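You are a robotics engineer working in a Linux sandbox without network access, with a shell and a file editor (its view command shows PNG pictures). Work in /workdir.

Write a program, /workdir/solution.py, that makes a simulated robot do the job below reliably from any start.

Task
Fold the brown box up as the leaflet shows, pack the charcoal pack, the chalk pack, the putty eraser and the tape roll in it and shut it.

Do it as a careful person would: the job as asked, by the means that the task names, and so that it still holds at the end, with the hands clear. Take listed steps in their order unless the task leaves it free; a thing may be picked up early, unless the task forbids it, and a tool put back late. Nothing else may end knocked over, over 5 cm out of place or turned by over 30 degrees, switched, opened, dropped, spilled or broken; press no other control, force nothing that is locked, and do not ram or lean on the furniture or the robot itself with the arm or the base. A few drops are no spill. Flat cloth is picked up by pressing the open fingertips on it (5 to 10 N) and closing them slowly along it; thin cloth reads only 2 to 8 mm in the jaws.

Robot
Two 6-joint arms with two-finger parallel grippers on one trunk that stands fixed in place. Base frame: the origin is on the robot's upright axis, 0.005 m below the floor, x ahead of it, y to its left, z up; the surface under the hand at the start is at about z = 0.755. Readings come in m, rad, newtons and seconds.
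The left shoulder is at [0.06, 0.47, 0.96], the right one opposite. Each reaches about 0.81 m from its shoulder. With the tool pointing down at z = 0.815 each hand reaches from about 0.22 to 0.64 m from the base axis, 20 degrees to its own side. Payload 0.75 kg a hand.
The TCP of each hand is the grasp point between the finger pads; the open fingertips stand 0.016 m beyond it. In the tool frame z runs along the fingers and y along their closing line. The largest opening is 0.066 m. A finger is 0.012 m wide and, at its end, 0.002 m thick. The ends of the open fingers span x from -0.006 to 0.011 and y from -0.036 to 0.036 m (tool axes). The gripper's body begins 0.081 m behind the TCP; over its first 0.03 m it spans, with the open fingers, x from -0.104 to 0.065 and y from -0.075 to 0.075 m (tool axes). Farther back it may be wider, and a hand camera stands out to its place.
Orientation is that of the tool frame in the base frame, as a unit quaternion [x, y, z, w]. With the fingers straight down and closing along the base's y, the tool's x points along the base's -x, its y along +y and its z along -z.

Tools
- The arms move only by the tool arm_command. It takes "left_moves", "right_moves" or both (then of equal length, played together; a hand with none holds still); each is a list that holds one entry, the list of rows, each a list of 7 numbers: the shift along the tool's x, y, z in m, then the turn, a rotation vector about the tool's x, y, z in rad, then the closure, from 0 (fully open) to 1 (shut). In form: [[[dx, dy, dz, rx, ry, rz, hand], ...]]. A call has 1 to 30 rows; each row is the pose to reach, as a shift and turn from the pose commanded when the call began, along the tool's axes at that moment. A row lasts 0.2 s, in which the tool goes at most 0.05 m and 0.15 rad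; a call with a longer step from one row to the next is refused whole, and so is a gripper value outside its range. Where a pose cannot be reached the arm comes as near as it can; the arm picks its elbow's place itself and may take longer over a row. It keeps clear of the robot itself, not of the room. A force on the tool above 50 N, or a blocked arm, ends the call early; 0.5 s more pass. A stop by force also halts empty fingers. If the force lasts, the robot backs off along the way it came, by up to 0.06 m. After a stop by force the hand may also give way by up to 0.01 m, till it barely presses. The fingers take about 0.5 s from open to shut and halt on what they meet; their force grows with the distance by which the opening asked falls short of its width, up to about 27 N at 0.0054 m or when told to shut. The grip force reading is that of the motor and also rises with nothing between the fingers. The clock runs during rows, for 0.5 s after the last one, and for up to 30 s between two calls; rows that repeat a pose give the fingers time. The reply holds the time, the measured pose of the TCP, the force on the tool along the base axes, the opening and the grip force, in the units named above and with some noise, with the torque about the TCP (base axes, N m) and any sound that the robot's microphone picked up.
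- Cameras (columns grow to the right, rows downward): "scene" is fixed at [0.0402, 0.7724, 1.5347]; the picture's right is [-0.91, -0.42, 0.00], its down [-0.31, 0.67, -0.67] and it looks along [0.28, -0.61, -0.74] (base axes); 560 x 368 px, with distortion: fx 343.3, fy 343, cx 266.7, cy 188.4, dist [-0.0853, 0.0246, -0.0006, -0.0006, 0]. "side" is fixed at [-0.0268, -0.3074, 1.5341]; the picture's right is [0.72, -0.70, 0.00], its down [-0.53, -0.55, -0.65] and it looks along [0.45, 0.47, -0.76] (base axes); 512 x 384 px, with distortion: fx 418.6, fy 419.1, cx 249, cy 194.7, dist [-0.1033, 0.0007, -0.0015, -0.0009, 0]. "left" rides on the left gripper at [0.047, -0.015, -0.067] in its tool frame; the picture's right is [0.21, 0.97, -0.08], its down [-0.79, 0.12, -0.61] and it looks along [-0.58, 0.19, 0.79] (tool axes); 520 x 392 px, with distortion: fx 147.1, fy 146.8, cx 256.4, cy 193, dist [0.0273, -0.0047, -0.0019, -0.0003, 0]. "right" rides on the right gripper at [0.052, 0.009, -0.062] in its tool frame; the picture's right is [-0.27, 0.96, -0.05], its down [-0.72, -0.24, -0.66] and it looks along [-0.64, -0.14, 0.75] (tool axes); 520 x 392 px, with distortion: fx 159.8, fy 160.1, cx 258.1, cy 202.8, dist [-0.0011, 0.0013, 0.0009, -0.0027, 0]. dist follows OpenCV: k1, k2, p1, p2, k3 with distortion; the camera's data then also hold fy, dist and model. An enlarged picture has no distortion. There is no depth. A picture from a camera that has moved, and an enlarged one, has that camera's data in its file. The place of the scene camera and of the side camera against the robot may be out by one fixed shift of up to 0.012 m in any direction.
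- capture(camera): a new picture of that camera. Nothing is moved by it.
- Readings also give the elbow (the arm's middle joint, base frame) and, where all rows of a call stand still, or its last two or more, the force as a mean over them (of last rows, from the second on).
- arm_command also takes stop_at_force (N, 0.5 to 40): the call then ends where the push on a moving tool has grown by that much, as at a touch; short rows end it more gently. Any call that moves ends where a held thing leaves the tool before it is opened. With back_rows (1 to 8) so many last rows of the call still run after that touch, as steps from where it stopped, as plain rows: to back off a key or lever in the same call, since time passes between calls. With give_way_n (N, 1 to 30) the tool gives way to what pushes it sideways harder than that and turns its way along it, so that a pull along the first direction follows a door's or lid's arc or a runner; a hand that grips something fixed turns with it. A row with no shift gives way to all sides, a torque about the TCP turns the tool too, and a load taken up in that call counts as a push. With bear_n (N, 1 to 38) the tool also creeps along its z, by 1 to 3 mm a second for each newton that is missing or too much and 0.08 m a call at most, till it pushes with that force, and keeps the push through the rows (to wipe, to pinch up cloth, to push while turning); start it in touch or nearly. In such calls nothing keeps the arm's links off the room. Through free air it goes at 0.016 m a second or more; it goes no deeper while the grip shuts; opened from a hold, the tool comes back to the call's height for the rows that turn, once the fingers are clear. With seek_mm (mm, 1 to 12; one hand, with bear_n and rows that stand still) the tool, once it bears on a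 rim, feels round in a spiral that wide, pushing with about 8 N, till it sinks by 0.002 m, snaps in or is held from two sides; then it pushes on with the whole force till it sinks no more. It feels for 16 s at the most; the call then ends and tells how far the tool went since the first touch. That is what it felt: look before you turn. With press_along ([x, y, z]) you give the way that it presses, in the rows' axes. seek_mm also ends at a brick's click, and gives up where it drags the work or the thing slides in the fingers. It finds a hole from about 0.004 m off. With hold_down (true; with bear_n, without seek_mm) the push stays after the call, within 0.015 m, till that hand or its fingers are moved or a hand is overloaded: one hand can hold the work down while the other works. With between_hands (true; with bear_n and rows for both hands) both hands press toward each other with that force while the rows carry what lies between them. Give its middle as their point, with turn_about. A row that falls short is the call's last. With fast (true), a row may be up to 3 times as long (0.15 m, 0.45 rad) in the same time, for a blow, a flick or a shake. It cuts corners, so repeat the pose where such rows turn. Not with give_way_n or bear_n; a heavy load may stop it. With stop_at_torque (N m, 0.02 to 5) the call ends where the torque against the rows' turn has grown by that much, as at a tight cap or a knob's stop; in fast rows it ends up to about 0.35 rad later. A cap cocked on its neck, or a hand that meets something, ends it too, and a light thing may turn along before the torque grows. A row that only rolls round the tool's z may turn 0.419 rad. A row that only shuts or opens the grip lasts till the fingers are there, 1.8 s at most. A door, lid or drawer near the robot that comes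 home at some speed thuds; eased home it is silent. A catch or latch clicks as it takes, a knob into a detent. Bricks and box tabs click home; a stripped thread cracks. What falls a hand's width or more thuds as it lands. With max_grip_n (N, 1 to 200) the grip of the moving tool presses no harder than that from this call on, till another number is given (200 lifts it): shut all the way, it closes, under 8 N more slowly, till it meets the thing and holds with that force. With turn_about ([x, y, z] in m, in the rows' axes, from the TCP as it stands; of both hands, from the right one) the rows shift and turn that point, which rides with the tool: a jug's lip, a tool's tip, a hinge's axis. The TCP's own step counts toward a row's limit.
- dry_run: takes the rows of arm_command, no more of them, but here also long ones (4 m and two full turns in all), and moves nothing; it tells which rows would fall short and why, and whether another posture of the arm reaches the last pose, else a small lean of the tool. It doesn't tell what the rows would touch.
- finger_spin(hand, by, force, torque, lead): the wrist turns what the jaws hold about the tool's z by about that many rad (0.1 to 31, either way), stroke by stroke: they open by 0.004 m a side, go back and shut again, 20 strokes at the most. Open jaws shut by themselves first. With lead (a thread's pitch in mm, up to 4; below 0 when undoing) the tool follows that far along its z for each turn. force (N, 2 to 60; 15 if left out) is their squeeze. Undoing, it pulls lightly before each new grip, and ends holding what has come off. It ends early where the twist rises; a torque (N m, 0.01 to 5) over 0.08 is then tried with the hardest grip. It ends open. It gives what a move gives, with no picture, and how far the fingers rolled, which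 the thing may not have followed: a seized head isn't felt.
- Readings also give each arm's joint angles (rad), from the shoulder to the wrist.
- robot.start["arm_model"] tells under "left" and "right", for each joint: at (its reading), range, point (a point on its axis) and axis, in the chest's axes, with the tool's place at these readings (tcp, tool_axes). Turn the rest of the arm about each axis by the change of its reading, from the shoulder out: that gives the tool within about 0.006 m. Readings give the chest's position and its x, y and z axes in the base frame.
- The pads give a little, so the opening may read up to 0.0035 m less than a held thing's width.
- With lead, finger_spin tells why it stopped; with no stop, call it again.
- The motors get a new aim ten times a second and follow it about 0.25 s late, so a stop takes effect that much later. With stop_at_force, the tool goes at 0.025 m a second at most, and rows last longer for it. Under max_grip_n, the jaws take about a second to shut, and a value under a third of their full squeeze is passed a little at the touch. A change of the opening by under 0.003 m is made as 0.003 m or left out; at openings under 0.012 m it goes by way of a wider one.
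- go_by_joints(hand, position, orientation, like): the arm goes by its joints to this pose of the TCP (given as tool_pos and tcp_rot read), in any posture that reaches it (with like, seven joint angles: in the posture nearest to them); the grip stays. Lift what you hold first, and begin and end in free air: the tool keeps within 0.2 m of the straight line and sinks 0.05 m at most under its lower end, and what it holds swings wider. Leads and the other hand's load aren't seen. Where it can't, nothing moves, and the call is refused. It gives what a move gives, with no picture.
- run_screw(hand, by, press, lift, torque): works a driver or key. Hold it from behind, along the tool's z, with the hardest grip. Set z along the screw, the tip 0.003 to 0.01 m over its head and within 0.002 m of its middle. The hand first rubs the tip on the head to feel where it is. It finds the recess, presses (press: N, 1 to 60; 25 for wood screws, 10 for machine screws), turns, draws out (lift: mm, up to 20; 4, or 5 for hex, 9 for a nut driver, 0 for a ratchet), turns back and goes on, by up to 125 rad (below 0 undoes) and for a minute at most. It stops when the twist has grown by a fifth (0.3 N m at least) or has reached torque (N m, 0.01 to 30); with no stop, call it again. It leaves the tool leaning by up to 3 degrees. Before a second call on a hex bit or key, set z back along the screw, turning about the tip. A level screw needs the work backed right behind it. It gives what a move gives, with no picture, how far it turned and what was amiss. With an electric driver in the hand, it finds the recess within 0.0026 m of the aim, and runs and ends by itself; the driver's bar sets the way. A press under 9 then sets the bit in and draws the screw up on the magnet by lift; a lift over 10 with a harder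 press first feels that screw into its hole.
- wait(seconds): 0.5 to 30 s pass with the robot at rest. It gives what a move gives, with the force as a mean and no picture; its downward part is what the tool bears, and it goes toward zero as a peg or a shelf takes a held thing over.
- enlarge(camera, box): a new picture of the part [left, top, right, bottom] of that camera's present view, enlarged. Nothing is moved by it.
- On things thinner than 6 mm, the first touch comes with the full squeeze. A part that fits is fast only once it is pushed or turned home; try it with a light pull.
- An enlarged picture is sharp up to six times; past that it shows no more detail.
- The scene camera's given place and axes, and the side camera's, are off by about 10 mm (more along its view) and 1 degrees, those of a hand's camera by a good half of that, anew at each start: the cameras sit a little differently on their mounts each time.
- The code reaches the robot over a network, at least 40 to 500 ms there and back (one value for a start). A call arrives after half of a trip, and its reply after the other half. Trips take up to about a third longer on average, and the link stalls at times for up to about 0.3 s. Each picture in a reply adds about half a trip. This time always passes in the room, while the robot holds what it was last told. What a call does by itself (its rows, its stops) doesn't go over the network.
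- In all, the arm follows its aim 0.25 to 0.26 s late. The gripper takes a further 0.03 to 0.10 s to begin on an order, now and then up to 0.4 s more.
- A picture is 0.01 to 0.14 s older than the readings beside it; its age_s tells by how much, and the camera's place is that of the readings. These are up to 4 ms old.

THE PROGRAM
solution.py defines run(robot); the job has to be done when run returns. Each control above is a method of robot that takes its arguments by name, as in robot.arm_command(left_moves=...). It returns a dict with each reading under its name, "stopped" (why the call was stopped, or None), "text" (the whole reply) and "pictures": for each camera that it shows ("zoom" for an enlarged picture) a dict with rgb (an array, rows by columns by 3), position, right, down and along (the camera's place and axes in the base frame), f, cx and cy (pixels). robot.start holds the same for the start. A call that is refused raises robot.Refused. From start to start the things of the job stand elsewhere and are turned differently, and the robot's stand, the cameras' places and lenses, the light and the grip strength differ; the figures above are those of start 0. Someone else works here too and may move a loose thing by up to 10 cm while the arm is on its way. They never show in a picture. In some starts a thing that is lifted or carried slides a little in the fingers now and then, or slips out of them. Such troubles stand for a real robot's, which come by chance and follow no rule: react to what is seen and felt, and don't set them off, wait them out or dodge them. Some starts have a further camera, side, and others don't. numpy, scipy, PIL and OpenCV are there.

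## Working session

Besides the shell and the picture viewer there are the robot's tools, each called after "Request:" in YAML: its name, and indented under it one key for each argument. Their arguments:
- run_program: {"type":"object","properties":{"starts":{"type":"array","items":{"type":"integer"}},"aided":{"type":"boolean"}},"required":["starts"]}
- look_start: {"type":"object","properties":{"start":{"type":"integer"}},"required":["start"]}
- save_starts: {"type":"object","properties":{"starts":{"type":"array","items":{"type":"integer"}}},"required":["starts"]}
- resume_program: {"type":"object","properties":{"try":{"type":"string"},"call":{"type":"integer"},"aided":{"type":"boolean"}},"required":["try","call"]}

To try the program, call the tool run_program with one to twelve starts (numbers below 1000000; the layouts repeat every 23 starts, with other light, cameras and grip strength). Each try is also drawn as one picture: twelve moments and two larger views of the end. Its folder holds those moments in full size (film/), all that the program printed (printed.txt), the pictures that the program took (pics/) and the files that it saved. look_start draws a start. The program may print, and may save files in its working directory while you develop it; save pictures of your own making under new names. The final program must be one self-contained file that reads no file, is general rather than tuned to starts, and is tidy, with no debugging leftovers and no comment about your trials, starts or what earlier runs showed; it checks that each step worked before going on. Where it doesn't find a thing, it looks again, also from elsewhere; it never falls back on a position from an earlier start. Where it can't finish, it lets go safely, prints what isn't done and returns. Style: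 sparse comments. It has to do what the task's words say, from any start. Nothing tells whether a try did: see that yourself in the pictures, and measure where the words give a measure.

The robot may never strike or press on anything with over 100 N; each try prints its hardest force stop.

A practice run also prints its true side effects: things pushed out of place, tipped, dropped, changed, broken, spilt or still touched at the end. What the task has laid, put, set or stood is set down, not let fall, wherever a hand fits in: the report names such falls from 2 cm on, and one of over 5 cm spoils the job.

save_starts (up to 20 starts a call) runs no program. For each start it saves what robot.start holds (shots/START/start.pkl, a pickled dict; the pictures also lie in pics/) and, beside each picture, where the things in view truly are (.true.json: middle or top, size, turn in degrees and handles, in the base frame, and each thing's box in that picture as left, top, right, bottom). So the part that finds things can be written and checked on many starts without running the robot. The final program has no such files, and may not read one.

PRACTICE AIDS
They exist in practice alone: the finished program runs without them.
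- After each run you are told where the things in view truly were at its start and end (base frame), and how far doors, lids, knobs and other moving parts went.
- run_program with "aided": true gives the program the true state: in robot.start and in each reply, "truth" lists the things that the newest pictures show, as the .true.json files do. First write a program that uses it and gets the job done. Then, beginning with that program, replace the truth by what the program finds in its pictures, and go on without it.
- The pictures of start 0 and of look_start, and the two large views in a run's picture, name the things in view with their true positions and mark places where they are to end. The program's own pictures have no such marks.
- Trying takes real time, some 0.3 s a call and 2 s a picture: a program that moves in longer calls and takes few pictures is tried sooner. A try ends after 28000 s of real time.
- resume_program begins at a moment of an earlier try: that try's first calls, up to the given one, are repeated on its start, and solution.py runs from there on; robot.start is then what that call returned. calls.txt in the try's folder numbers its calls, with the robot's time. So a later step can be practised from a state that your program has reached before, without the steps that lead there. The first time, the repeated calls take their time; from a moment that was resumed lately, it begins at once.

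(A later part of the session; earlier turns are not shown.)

View /workdir/v/a.png

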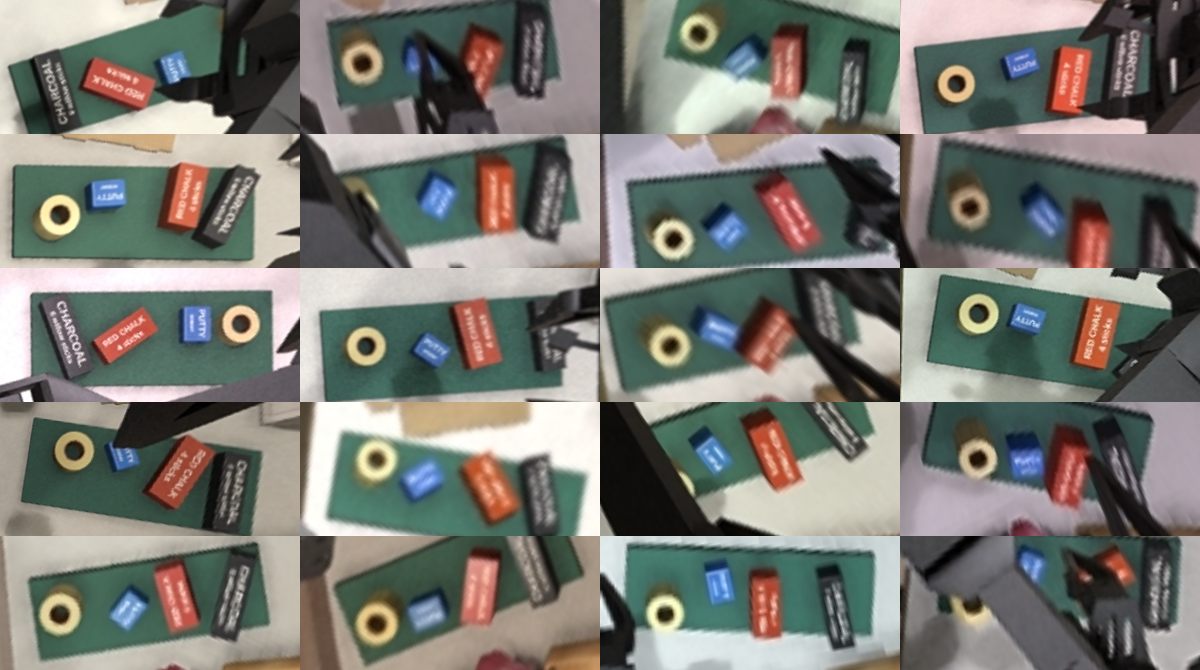

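```bash
cd /workdir && ls && cat src/ORDER && wc src/*.py && cat build.py
```

```text
a1.py
a10.py
a2.py
a3.py
a4.py
a5.py
a6.py
a7.py
a8.py
a9.py
build.py
d2.py
dump.py
ed.py
fits.pkl
last.sh
layouts.pkl
lib.py
logs.sh
mont.py
off.py
pics
rec.py
rect.py
runs
shots
solution.py
src
src_ctx3
src_ctx4
src_ctx5
src_ctx6
start0
t1.py
t2.py
t3.py
t4.py
t5.py
t6.py
t7.py
top.py
v
kin
box
arm
see
things
plan
watch
job
pack
shut
  213  1181  9450 src/arm.py
  179  1172  8911 src/box.py
  168  1115  9728 src/dev.py
   39    99  2091 src/e1.py
    6    22   406 src/e2.py
   12    30   788 src/e3.py
  385  2803 21601 src/job.py
  101   485  3250 src/kin.py
  150  1065  8160 src/pack.py
  185  1124  8806 src/plan.py
  228  1460 10756 src/see.py
   71   459  3873 src/shut.py
   65   382  2881 src/things.py
  141   955  7438 src/watch.py
 1943 12352 98139 total
import sys,glob,pickle,os
# build.py exp.py [checkpoint file [call]]
parts=[l.strip() for l in open('src/ORDER')]
s=''.join(open(f'src/{p}.py').read() for p in parts)
if len(sys.argv)>1:
    s+=open('src/dev.py').read()
    s+='\nCHECK=%r\n'%(open(glob.glob(sys.argv[2])[0]).read() if len(sys.argv)>2 else None)
    if len(sys.argv)>3:
        rec=[r for r in pickle.load(open(os.path.dirname(glob.glob(sys.argv[2])[0])+'/rec.pkl','rb')) if r[0]==int(sys.argv[3])]
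        s+='REC=pickle.loads(%r)\n'%pickle.dumps(rec)
    s+=open(sys.argv[1]).read()
open('solution.py','w').write(s)
compile(s,'solution.py','exec')
```

```bash
cd /workdir && cat src/kin.py src/box.py src/arm.py
```

```text
import math
import re
from collections import namedtuple
from itertools import product

import cv2
import numpy as np
from scipy import ndimage
from scipy.optimize import least_squares
from scipy.spatial.transform import Rotation

MM = 1e-3
DEG = math.pi / 180
EX, EY, EZ = np.eye(3)


def unit(v):
    return np.asarray(v, float) / np.linalg.norm(v)


def rot(vector):
    return cv2.Rodrigues(np.asarray(vector, float).reshape(3, 1))[0]


def rotvec(R):
    return Rotation.from_matrix(R).as_rotvec()


def pose(R=None, p=(0, 0, 0)):
    T = np.eye(4)
    if R is not None:
        T[:3, :3] = R
    T[:3, 3] = p
    return T


def inv(T):
    return pose(T[:3, :3].T, -T[:3, :3].T @ T[:3, 3])


def apply(T, points):
    return np.asarray(points, float) @ T[:3, :3].T + T[:3, 3]


def turn_about(point, vector):
    R = rot(vector)
    return pose(R, point - R @ point)


def wrap(angle, period=2 * math.pi):
    return (angle + period / 2) % period - period / 2


def blend(A, B, s):
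    return pose(A[:3, :3] @ rot(s * rotvec(A[:3, :3].T @ B[:3, :3])), (1 - s) * A[:3, 3] + s * B[:3, 3])


class Kinematics:
    UPPER, CRANK, FORE, HAND = 0.305853, 0.195953, 0.3, 0.199744
    TOOL = np.array([[0., 0, 1], [0, 1, 0], [-1, 0, 0]])

    def __init__(self, model, chest):
        self.shoulder = np.round(np.add(model['point'][1], chest), 3)
        self.sense = model['axis'][0][2]
        self.low, self.high = np.delete(np.array(model['range']), 2, 0).T

    def chain(self, q):
        s = self.sense
        waist = rot(EZ * s * q[0])
        elbow = self.shoulder + waist @ rot(EY * (q[1] + self.CRANK)) @ EZ * self.UPPER
        fore = waist @ rot(EY * (q[1] + q[2] - math.pi / 2)) @ rot(EX * s * q[3])
        wrist = elbow + fore[:, 0] * self.FORE
        hand = fore @ rot(EY * q[4]) @ rot(EX * s * q[5])
        axes = np.array([s * EZ, waist[:, 1], waist[:, 1], s * fore[:, 0], fore[:, 1], s * hand[:, 0]])
        points = np.array([self.shoulder, self.shoulder, elbow, wrist, wrist, wrist])
        return pose(hand @ self.TOOL, wrist + hand[:, 0] * self.HAND), axes, points

    def forward(self, q):
        return self.chain(q)[0]

    def jacobian(self, q):
        T, axes, points = self.chain(q)
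        return np.vstack([np.cross(axes, T[:3, 3] - points).T, axes.T])

    def inverse(self, T):
        s = self.sense
        d = T[:3, 3] - T[:3, 2] * self.HAND - self.shoulder
        span = np.linalg.norm(d)
        a, b = self.UPPER, self.FORE
        if not 0.05 < span < a + b - 1e-4:
            return None
        heading = math.atan2(d[1], d[0])
        upper = math.atan2(math.hypot(d[0], d[1]), d[2]) - math.acos((a * a + span ** 2 - b * b) / (2 * a * span))
        bend = math.acos((span ** 2 - a * a - b * b) / (2 * a * b))
        W = (rot(EZ * heading) @ rot(EY * (upper + bend - math.pi / 2))).T @ T[:3, :3] @ self.TOOL.T
        return np.array([s * heading, upper - self.CRANK, bend + self.CRANK, s * math.atan2(W[1, 0], -W[2, 0]),
                         math.acos(np.clip(W[0, 0], -1, 1)), s * math.atan2(W[0, 1], W[0, 2])])

    def margin(self, T):
        q = self.inverse(T)
        return -1.0 if q is None else min((q - self.low).min(), (self.high - q).min(), q[2] - self.CRANK - 0.15, q[4] - 0.15)


class Camera:
    def __init__(self, picture):
        self.rgb = np.ascontiguousarray(picture['rgb'], np.uint8)
        u, _, vt = np.linalg.svd(np.c_[picture['right'], picture['down'], picture['along']])
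        self.T = pose(u @ vt, picture['position'])
        self.focal = np.array([picture['f'], picture.get('fy', picture['f'])], float)
        self.centre = np.array([picture['cx'], picture['cy']], float)
        self.dist = np.array(picture.get('dist', np.zeros(5)), float)
        r = np.linspace(0, 2.5, 251)
        slope = np.gradient(r * (1 + self.dist[0] * r ** 2 + self.dist[1] * r ** 4 + self.dist[4] * r ** 6), r)
        self.limit = r[np.argmax(np.r_[slope[:-1] < 0.55, True])] ** 2
        self.log = np.log(cv2.GaussianBlur(self.rgb.astype(np.float32), (0, 0), 0.8) + 25)

    def project(self, points):
        d = (np.asarray(points, float) - self.T[:3, 3]) @ self.T[:3, :3]
        depth = np.maximum(d[..., 2], 1e-4)
        x, y = d[..., 0] / depth, d[..., 1] / depth
        k1, k2, p1, p2, k3 = self.dist
        r2 = x * x + y * y
        c = np.minimum(r2, self.limit)
        gain = 1 + c * (k1 + c * (k2 + c * k3)) + np.minimum(r2 - c, 1)
        fade = c / np.maximum(r2, 1e-12)
        return np.stack([x * gain + fade * (2 * p1 * x * y + p2 * (r2 + 2 * x * x)),
                         y * gain + fade * (p1 * (r2 + 2 * y * y) + 2 * p2 * x * y)], -1) * self.focal + self.centre

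    def edge(self, points, across, along):
        px = self.project(points)
        normal = units(self.project(points + 1e-4 * along) - px)[:, ::-1] * [1, -1]
        return px, normal * np.sign(np.sum(normal * (self.project(points + 1e-4 * across) - px), 1))[:, None]

    def rays(self, px):
        K = np.array([[self.focal[0], 0, self.centre[0]], [0, self.focal[1], self.centre[1]], [0, 0, 1]])
        xy = cv2.undistortPoints(np.asarray(px, float).reshape(-1, 1, 2), K, self.dist).reshape(-1, 2)
        return np.c_[xy, np.ones(len(xy))] @ self.T[:3, :3].T

    def inside(self, px, border=2):
        h, w = self.rgb.shape[:2]
        return (px[..., 0] > border) & (px[..., 1] > border) & (px[..., 0] < w - 1 - border) & (px[..., 1] < h - 1 - border)


def sample(image, px):
    flat = np.clip(px.reshape(-1, px.shape[-2], 2), -1e4, 1e4).astype(np.float32)
    out = cv2.remap(image, flat[..., 0], flat[..., 1], cv2.INTER_LINEAR, borderMode=cv2.BORDER_REPLICATE)
    return out.reshape(px.shape[:-1] + image.shape[2:])


def mirrored(half):
    return half + [(-u, v) for u, v in half[::-1]]


def die_cut():
    """Panels of the blank in mm: parent, a point on the crease, its axis, outline. u runs across, v toward the lid."""
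    panels = {
        'base': (None, (0, 0), EX, mirrored([(91.5, -96.5), (91.5, 96.5)])),
        'front': ('base', (0, -96.5), -EX, mirrored([(93, -141.5), (93, -96.5)])),
        'top': ('front', (0, -141.5), -EX, mirrored([(89, -148.5), (89, -141.5)])),
        'inner': ('top', (0, -148.5), -EX, mirrored([(33.5, -192), (35.5, -195), (65, -195), (67, -192), (86, -192), (89, -148.5)])),
        'back': ('base', (0, 96.5), EX, mirrored([(91.5, 96.5), (91.5, 141.5)])),
        'lid': ('back', (0, 141.5), EX, mirrored([(87.5, 141.5), (87.5, 324)])),
        'flap': ('lid', (0, 324), EX, mirrored([(81.5, 324), (70, 360)])),
    }
    for s in (-1, 1):
        for name, parent, point, axis, outline in (
                ('side', 'base', (91.5, 0), -s * EY, [(91.5, -93.3), (136.5, -93.3), (136.5, 93.3), (91.5, 93.3)]),
                ('front ear', ('side', s), (114, -93.3), -EX, [(95, -151.5), (125, -151.5), (134.5, -131), (134.5, -93.3), (95, -93.3)]),
                ('back ear', ('side', s), (114, 93.3), EX, [(95, 93.3), (134.5, 93.3), (134.5, 125), (124.5, 145), (95, 145)]),
                ('wing', 'lid', (87.5, 230), -s * EY, [(87.5, 147.5), (96.5, 150), (105.5, 157.5), (114.5, 170), (123.5, 187.5), (123.5, 303), (87.5, 317)])):
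            panels[name, s] = (parent, (s * point[0], point[1]), axis, [(s * u, v) for u, v in outline][::s])
    return {k: (p, np.r_[c, 0] * MM, a, np.array(o) * MM) for k, (p, c, a, o) in panels.items()}


PANELS = die_cut()
NAMES = list(PANELS)
HALF_CARD = 1.5 * MM
PANEL_LOW = np.array([np.r_[PANELS[n][3].min(0), -HALF_CARD] for n in NAMES])
PANEL_HIGH = np.array([np.r_[PANELS[n][3].max(0), HALF_CARD] for n in NAMES])
CHART_ORIGIN, CHART_STEP = np.array([-0.16, -0.22]), 0.25 * MM


def panel_chart():
    chart = np.zeros((2400, 1280), np.uint8)
    for i, name in enumerate(NAMES):
        cv2.fillPoly(chart, [np.round((PANELS[name][3] - CHART_ORIGIN) / CHART_STEP).astype(np.int32)], i + 1)
    return chart


CHART = panel_chart()


def panel_at(uv):
    i = np.clip(np.round((uv - CHART_ORIGIN) / CHART_STEP), 0, [1279, 2399]).astype(int)
    return CHART[i[..., 1], i[..., 0]].astype(int) - 1


def panel_edges(spacing=3 * MM):
    """Points on all edges: panel, place, outward and lengthwise direction, and if the edge is the panel's crease."""
    rows = []
    for i, (parent, _, _, outline) in enumerate(PANELS.values()):
        for a, b in zip(outline, np.roll(outline, -1, 0)):
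            along = unit(b - a)
            out = np.array([along[1], -along[0]])
            n = int(np.linalg.norm(b - a) / spacing)
            for p in a + np.outer((np.arange(n) + 0.5) / max(n, 1), b - a):
                beyond = panel_at(p + 0.8 * MM * out)
                if beyond < 0 or NAMES[beyond] == parent:
                    rows.append([i, *p, 0, *out, 0, *along, 0, beyond >= 0])
    rows = np.array(rows)
    return rows[:, 0].astype(int), rows[:, 1:4], rows[:, 4:7], rows[:, 7:10], rows[:, 10] > 0


EDGE_PANEL, EDGE_POINT, EDGE_OUT, EDGE_ALONG, EDGE_CREASE = panel_edges()
Edges = namedtuple('Edges', 'part local px normal backed')


def placed(frames, points):
    return np.einsum('nij,nj->ni', frames[:, :3, :3], points) + frames[:, :3, 3]


def units(vectors):
    return vectors / (np.linalg.norm(vectors, axis=-1, keepdims=True) + 1e-12)


class Box:
    """Pose of the base panel and the angle of each crease in degrees."""

    def __init__(self, T, angles=None):
        self.T = T
        self.angles = dict.fromkeys(NAMES, 0.0) | (angles or {})

    def bent(self, angles):
        return Box(self.T, self.angles | angles)

    def frames(self):
        out = {None: self.T}
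        for name, (parent, point, axis, _) in PANELS.items():
            out[name] = out[parent] @ turn_about(point, axis * self.angles[name] * DEG)
        return np.array([out[n] for n in NAMES])

    def point(self, name, u, v, w=0):
        return apply(self.frames()[NAMES.index(name)], np.array([u, v, w]) * MM)

    def crease(self, name, along=0.0):
        """Frame on a crease: x into the parent panel, z out of its inner face; the panel folds about +y."""
        parent, point, axis, _ = PANELS[name]
        return self.frames()[NAMES.index(parent)] @ pose(np.c_[np.cross(axis, EZ), axis, EZ], point + np.abs(axis) * along * MM)

    def crossings(self, eye, points, frames, level=0.0):
        """Per panel, where the line from the eye through each point meets it: 1 at the point, inf for a miss."""
        R = frames[:, :3, :3]
        origin = np.einsum('pi,pij->pj', eye - frames[:, :3, 3], R)[:, None]
        way = (points - eye) @ R
        t = (level - origin[..., 2]) / np.where(np.abs(way[..., 2]) < 1e-9, 1e-9, way[..., 2])
        hit = panel_at(origin[..., :2] + t[..., None] * way[..., :2]) == np.arange(len(R))[:, None]
        return np.where(hit & (t > 0), t, np.inf)

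    def rims(self, eye, chosen=slice(None)):
        """Edge points that the eye sees: panel, place on it, place in the room, outward step, if card lies behind."""
        frames, part = self.frames(), EDGE_PANEL[chosen]
        F = frames[part]
        P = placed(F, EDGE_POINT[chosen])
        out, along = (np.einsum('nij,nj->ni', F[:, :3, :3], d[chosen]) for d in (EDGE_OUT, EDGE_ALONG))
        across = units(np.cross(P - eye, along))
        across *= np.where(np.sum(across * out, 1) < 0, -1, 1)[:, None]
        own = np.einsum('nji,nj->ni', F[:, :3, :3], across)
        local = EDGE_POINT[chosen] + HALF_CARD * np.where(EDGE_CREASE[chosen, None], own, np.sign(own) * EZ)
        P = placed(F, local)
        probe = P + 0.7 * MM * across
        t = np.minimum(self.crossings(eye, probe, frames, HALF_CARD), self.crossings(eye, probe, frames, -HALF_CARD))
        t[part, np.arange(len(part))] = np.inf
        seen = t.min(0) > 1
        backed = np.isfinite(self.crossings(eye, P[seen] + 6 * MM * across[seen], frames).min(0))
        return part[seen], local[seen], P[seen], across[seen], along[seen], backed

    def contour(self, cam, chosen=slice(None)):
        part, local, P, across, along, backed = self.rims(cam.T[:3, 3], chosen)
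        px, normal = cam.edge(P, across, along)
        return Edges(*(a[cam.inside(px, 6)] for a in (part, local, px, normal, backed)))


class Trouble(Exception):
    pass


class Stopped(Trouble):
    pass


class OutOfReach(Trouble):
    pass


def small(x):
    return pose(rot(x[3:6]), x[:3])


FULL_GAP = 65.9 * MM
TIP = np.array([2.5, 0, 16]) * MM


class Arm:
    """Plans in true poses. Sag and friction of the soft joints are fed forward."""
    SAG = np.array([0, 3.15, 1.8, 17, 12, 0]) * 1e-3
    DRY = np.array([2.9, 9.5, 8, 3.4, 4.6, 4.2]) * 1e-3
    LOADED = np.array([0, 1.4, 0, 0, 0, 0]) * 1e-3
    STIFFNESS = np.array([43, 265, 227, 78, 37, 10.4])
    load = np.zeros((0, 3))

    def __init__(self, name, start):
        self.name = name
        self.kin = Kinematics(start['arm_model'][name], start['chest position'])
        self.offsets, self.mount = np.zeros(6), np.zeros(6)
        self.way, self.trim = np.zeros(6), np.zeros(6)
        self.shoulder_bias, self.preload, self.push = np.zeros(2), np.zeros(6), np.zeros(3)
        self.command = self.aim = None
        self.take(start)
        self.gap = self.opening

    def take(self, reply):
        n = self.name
        self.read = pose(Rotation.from_quat(reply[n + '_tcp_rot']).as_matrix(), reply[n + '_tool_pos'])
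        self.q = np.delete(reply[n + '_joint angles'], 2)
        self.opening = reply[n + '_opening']
        self.force = np.array(reply[n + '_ft_force'])

    def correction(self, q):
        return self.kin.forward(q + self.offsets) @ inv(self.kin.forward(q))

    @property
    def tool(self):
        return self.correction(self.q) @ self.read

    @property
    def goal(self):
        return self.kin.forward(self.aim)

    def blockers(self):
        """Spheres that cover what the arm hides from a camera."""
        T, _, joints = self.kin.chain(self.q + self.offsets)
        hand = [(2.5 - 0.08 * d, f * (self.opening / MM / 2 + 0.3 * d + 1), 16 - d, 5 + 0.28 * d) for d in range(2, 75, 6) for f in (-1, 1)]
        hand = np.array(hand + [(0, y, -100, 30) for y in (-50, 0, 50)] + [(-85, 0, -112, 35), (52, 0, -78, 18), (0, 0, -150, 42)]) * MM
        links = [(*(a + (b - a) * s), 0.045) for a, b in zip(joints[1:3], joints[2:4]) for s in np.linspace(0, 1, 7)]
        return np.vstack([np.c_[apply(T, hand[:, :3]), hand[:, 3]], links])

    def gravity(self, q):
        T, axes, points = self.kin.chain(q)
        torque = np.zeros(6)
        for mass, p, n in ((0.79, 0.3 * points[1] + 0.7 * points[2], 2), (0.73, 0.38 * points[2] + 0.62 * points[3], 3),
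                           (0.75, points[3] + 0.075 * T[:3, 2], 6)):
            torque[:n] += np.sum(np.cross(p - points[:n], -9.81 * mass * EZ) * axes[:n], 1)
        return torque

    def solve(self, T):
        if self.kin.margin(T) <= 0:
            raise OutOfReach(f'the {self.name} hand cannot reach {np.round(T[:3, 3], 3)}')
        return self.kin.inverse(T)

    def step_to(self, q, push):
        dq = (q - self.aim) / 0.0006
        torque = self.kin.jacobian(q).T @ np.r_[push, np.cross(self.kin.forward(q)[:3, :3] @ TIP, push)]
        preload = torque / self.STIFFNESS
        self.way = np.clip(self.way + dq + (preload - self.preload) / 0.004, -1, 1)
        self.aim, self.preload, self.push = q, preload, push
        g = self.gravity(q)
        lag = self.SAG * g - self.way * (self.DRY + self.LOADED * np.abs(g - torque))
        lag[1] += self.shoulder_bias @ [1, self.way[1]]
        T = self.kin.forward(q - self.offsets - lag + preload)
        return pose(rot(self.trim[3:]) @ T[:3, :3], T[:3, 3] + self.trim[:3])

    def halted(self):
        q = self.kin.inverse(self.read)
        self.command = self.kin.forward(q - self.SAG * self.gravity(q))

    def error(self):
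        goal, tool = self.goal, self.tool
        return np.r_[goal[:3, 3] - tool[:3, 3], rotvec(goal[:3, :3] @ tool[:3, :3].T)]


class Rig:
    def __init__(self, robot):
        self.robot = robot
        self.left, self.right = Arm('left', robot.start), Arm('right', robot.start)
        self.arms = {'left': self.left, 'right': self.right}
        self.heard = ''

    def take(self, reply):
        for arm in self.arms.values():
            arm.take(reply)
        self.heard += reply['text']

    def anchor(self, arm, T):
        reply = self.robot.go_by_joints(hand=arm.name, position=T[:3, 3].tolist(),
                                        orientation=Rotation.from_matrix(T[:3, :3]).as_quat().tolist())
        self.take(reply)
        arm.command, arm.aim = T, arm.q + arm.offsets
        arm.way, arm.trim = np.zeros(6), np.zeros(6)

    def play(self, tracks, **options):
        """tracks: per arm, equally many (joint angles, finger gap, push)."""
        rows = {arm: [] for arm in tracks}
        last = {arm: arm.command for arm in tracks}
        for steps in zip(*tracks.values()):
            aims = {arm: (arm.step_to(q, push), gap) for arm, (q, gap, push) in zip(tracks, steps)}
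            moves = [inv(last[arm]) @ T for arm, (T, _) in aims.items()]
            n = 1 + int(max(max(np.linalg.norm(D[:3, 3]) / 0.048, np.linalg.norm(rotvec(D[:3, :3])) / 0.145) for D in moves))
            for arm, (T, gap) in aims.items():
                rows[arm] += [(blend(last[arm], T, (i + 1) / n), gap) for i in range(n)]
                last[arm] = T
        done, total = 0, len(next(iter(rows.values())))
        while done < total:
            part = range(done, min(done + 30, total))
            moves = {}
            for arm in tracks:
                steps = [(inv(arm.command) @ rows[arm][i][0], rows[arm][i][1]) for i in part]
                moves[arm.name + '_moves'] = [[[*D[:3, 3].tolist(), *rotvec(D[:3, :3]).tolist(), float(np.clip(1 - gap / FULL_GAP, 0, 1))]
                                               for D, gap in steps]]
                arm.command, arm.gap = rows[arm][part[-1]]
            reply = self.robot.arm_command(**moves, **options)
            self.take(reply)
            if 'out of reach' in reply['text']:
                for arm in tracks:
                    arm.halted()
                raise Stopped('a hand fell short of its path')
            if not reply['stopped']:
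                done += len(part)
                continue
            for arm in tracks:
                arm.halted()
            if 'held thing' not in reply['stopped']:
                raise Stopped(reply['stopped'])
            done += int(re.search(r'row (\d+)', reply['stopped']).group(1))
            done = min(done, total - 1)

    def line(self, arm, poses, gap=None, step=10 * MM, rest=0, push=(0, 0, 0)):
        track, A, now, push = [], arm.goal, arm.gap, np.array(push, float)
        gaps = gap if np.ndim(gap) else [arm.gap if gap is None else gap] * len(poses)
        for B, g in zip(poses, gaps):
            D = inv(A) @ B
            n = 1 + int(max(np.linalg.norm(D[:3, 3]) / step, np.linalg.norm(rotvec(D[:3, :3])) / min(0.12, 15 * step)))
            track += [(arm.solve(blend(A, B, (i + 1) / n)), now + (g - now) * (i + 1) / n, push) for i in range(n)]
            A, now = B, g
        return track + track[-1:] * rest

    def move(self, arm, poses, gap=None, step=10 * MM, rest=0, push=(0, 0, 0), **options):
        self.play({arm: self.line(arm, poses, gap, step, rest, push)}, **options)

    def steer(self, goals, steps=3):
        """A short move of several hands against a springy load that also makes up for their last miss. goals: per arm (pose, gap, push)."""
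        for arm in goals:
            arm.trim[:3] += 0.8 * np.clip(arm.error()[:3], -6 * MM, 6 * MM)
        self.play({arm: [(arm.solve(blend(arm.goal, T, s)), arm.gap + s * (gap - arm.gap), arm.push + s * (push - arm.push))
                         for s in np.arange(1, steps + 1) / steps] for arm, (T, gap, push) in goals.items()})

    def swing(self, arm, postures, gap=None):
        track, q0 = [], arm.aim
        for q1 in postures:
            if q1 is q0 and track:
                continue
            shift = np.linalg.norm((arm.kin.forward(q1) - arm.kin.forward(q0))[:3, 3])
            n = 1 + int(max(np.linalg.norm(q1 - q0) / 0.13, shift / 0.035))
            track += [(q0 + (q1 - q0) * (i + 1) / n, arm.gap if gap is None else gap, np.zeros(3)) for i in range(n)]
            q0, swept = q1, abs(q1[1] - q0[1])
        arm.trim = np.zeros(6)
        self.play({arm: track + track[-1:] * 2})
        if swept > 0.05:
            miss = -arm.error()[2] / arm.kin.jacobian(arm.q)[2, 1]
            arm.shoulder_bias += 0.2 * np.clip(miss, -0.008, 0.008) * np.array([1, arm.way[1]])

    def pause(self, arm):
        self.play({arm: [(arm.aim, arm.gap, arm.push)] * 2})

    def nudge(self, arm, twist):
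        J = arm.kin.jacobian(arm.aim)
        dq = J.T @ np.linalg.solve(J @ J.T + 1e-5 * np.eye(6), twist)
        arm.way = np.clip(arm.way + dq / 0.0006, -1, 1)
        arm.trim += twist
        self.pause(arm)

    def settle(self, arm, tolerance=0.8 * MM, axes=(1, 1, 1), tries=3):
        for _ in range(tries):
            e = arm.error()[:3] * axes
            if np.abs(e).max() < tolerance:
                break
            self.nudge(arm, np.r_[np.clip(e, -0.01, 0.01), 0, 0, 0])


def hand_pose(tip, closing, lean=(0, 0, 0), finger=0, gap=0.0):
    """Tool pose with a fingertip (0: their middle) at tip. The jaws close along closing; the wrist leans toward lean by its length."""
    y = unit([closing[0], closing[1], 0])
    R = rot(np.cross(EZ, lean)) @ np.c_[np.cross(y, -EZ), y, -EZ]
    return pose(R, tip - R @ (TIP + EY * finger * gap / 2))
```

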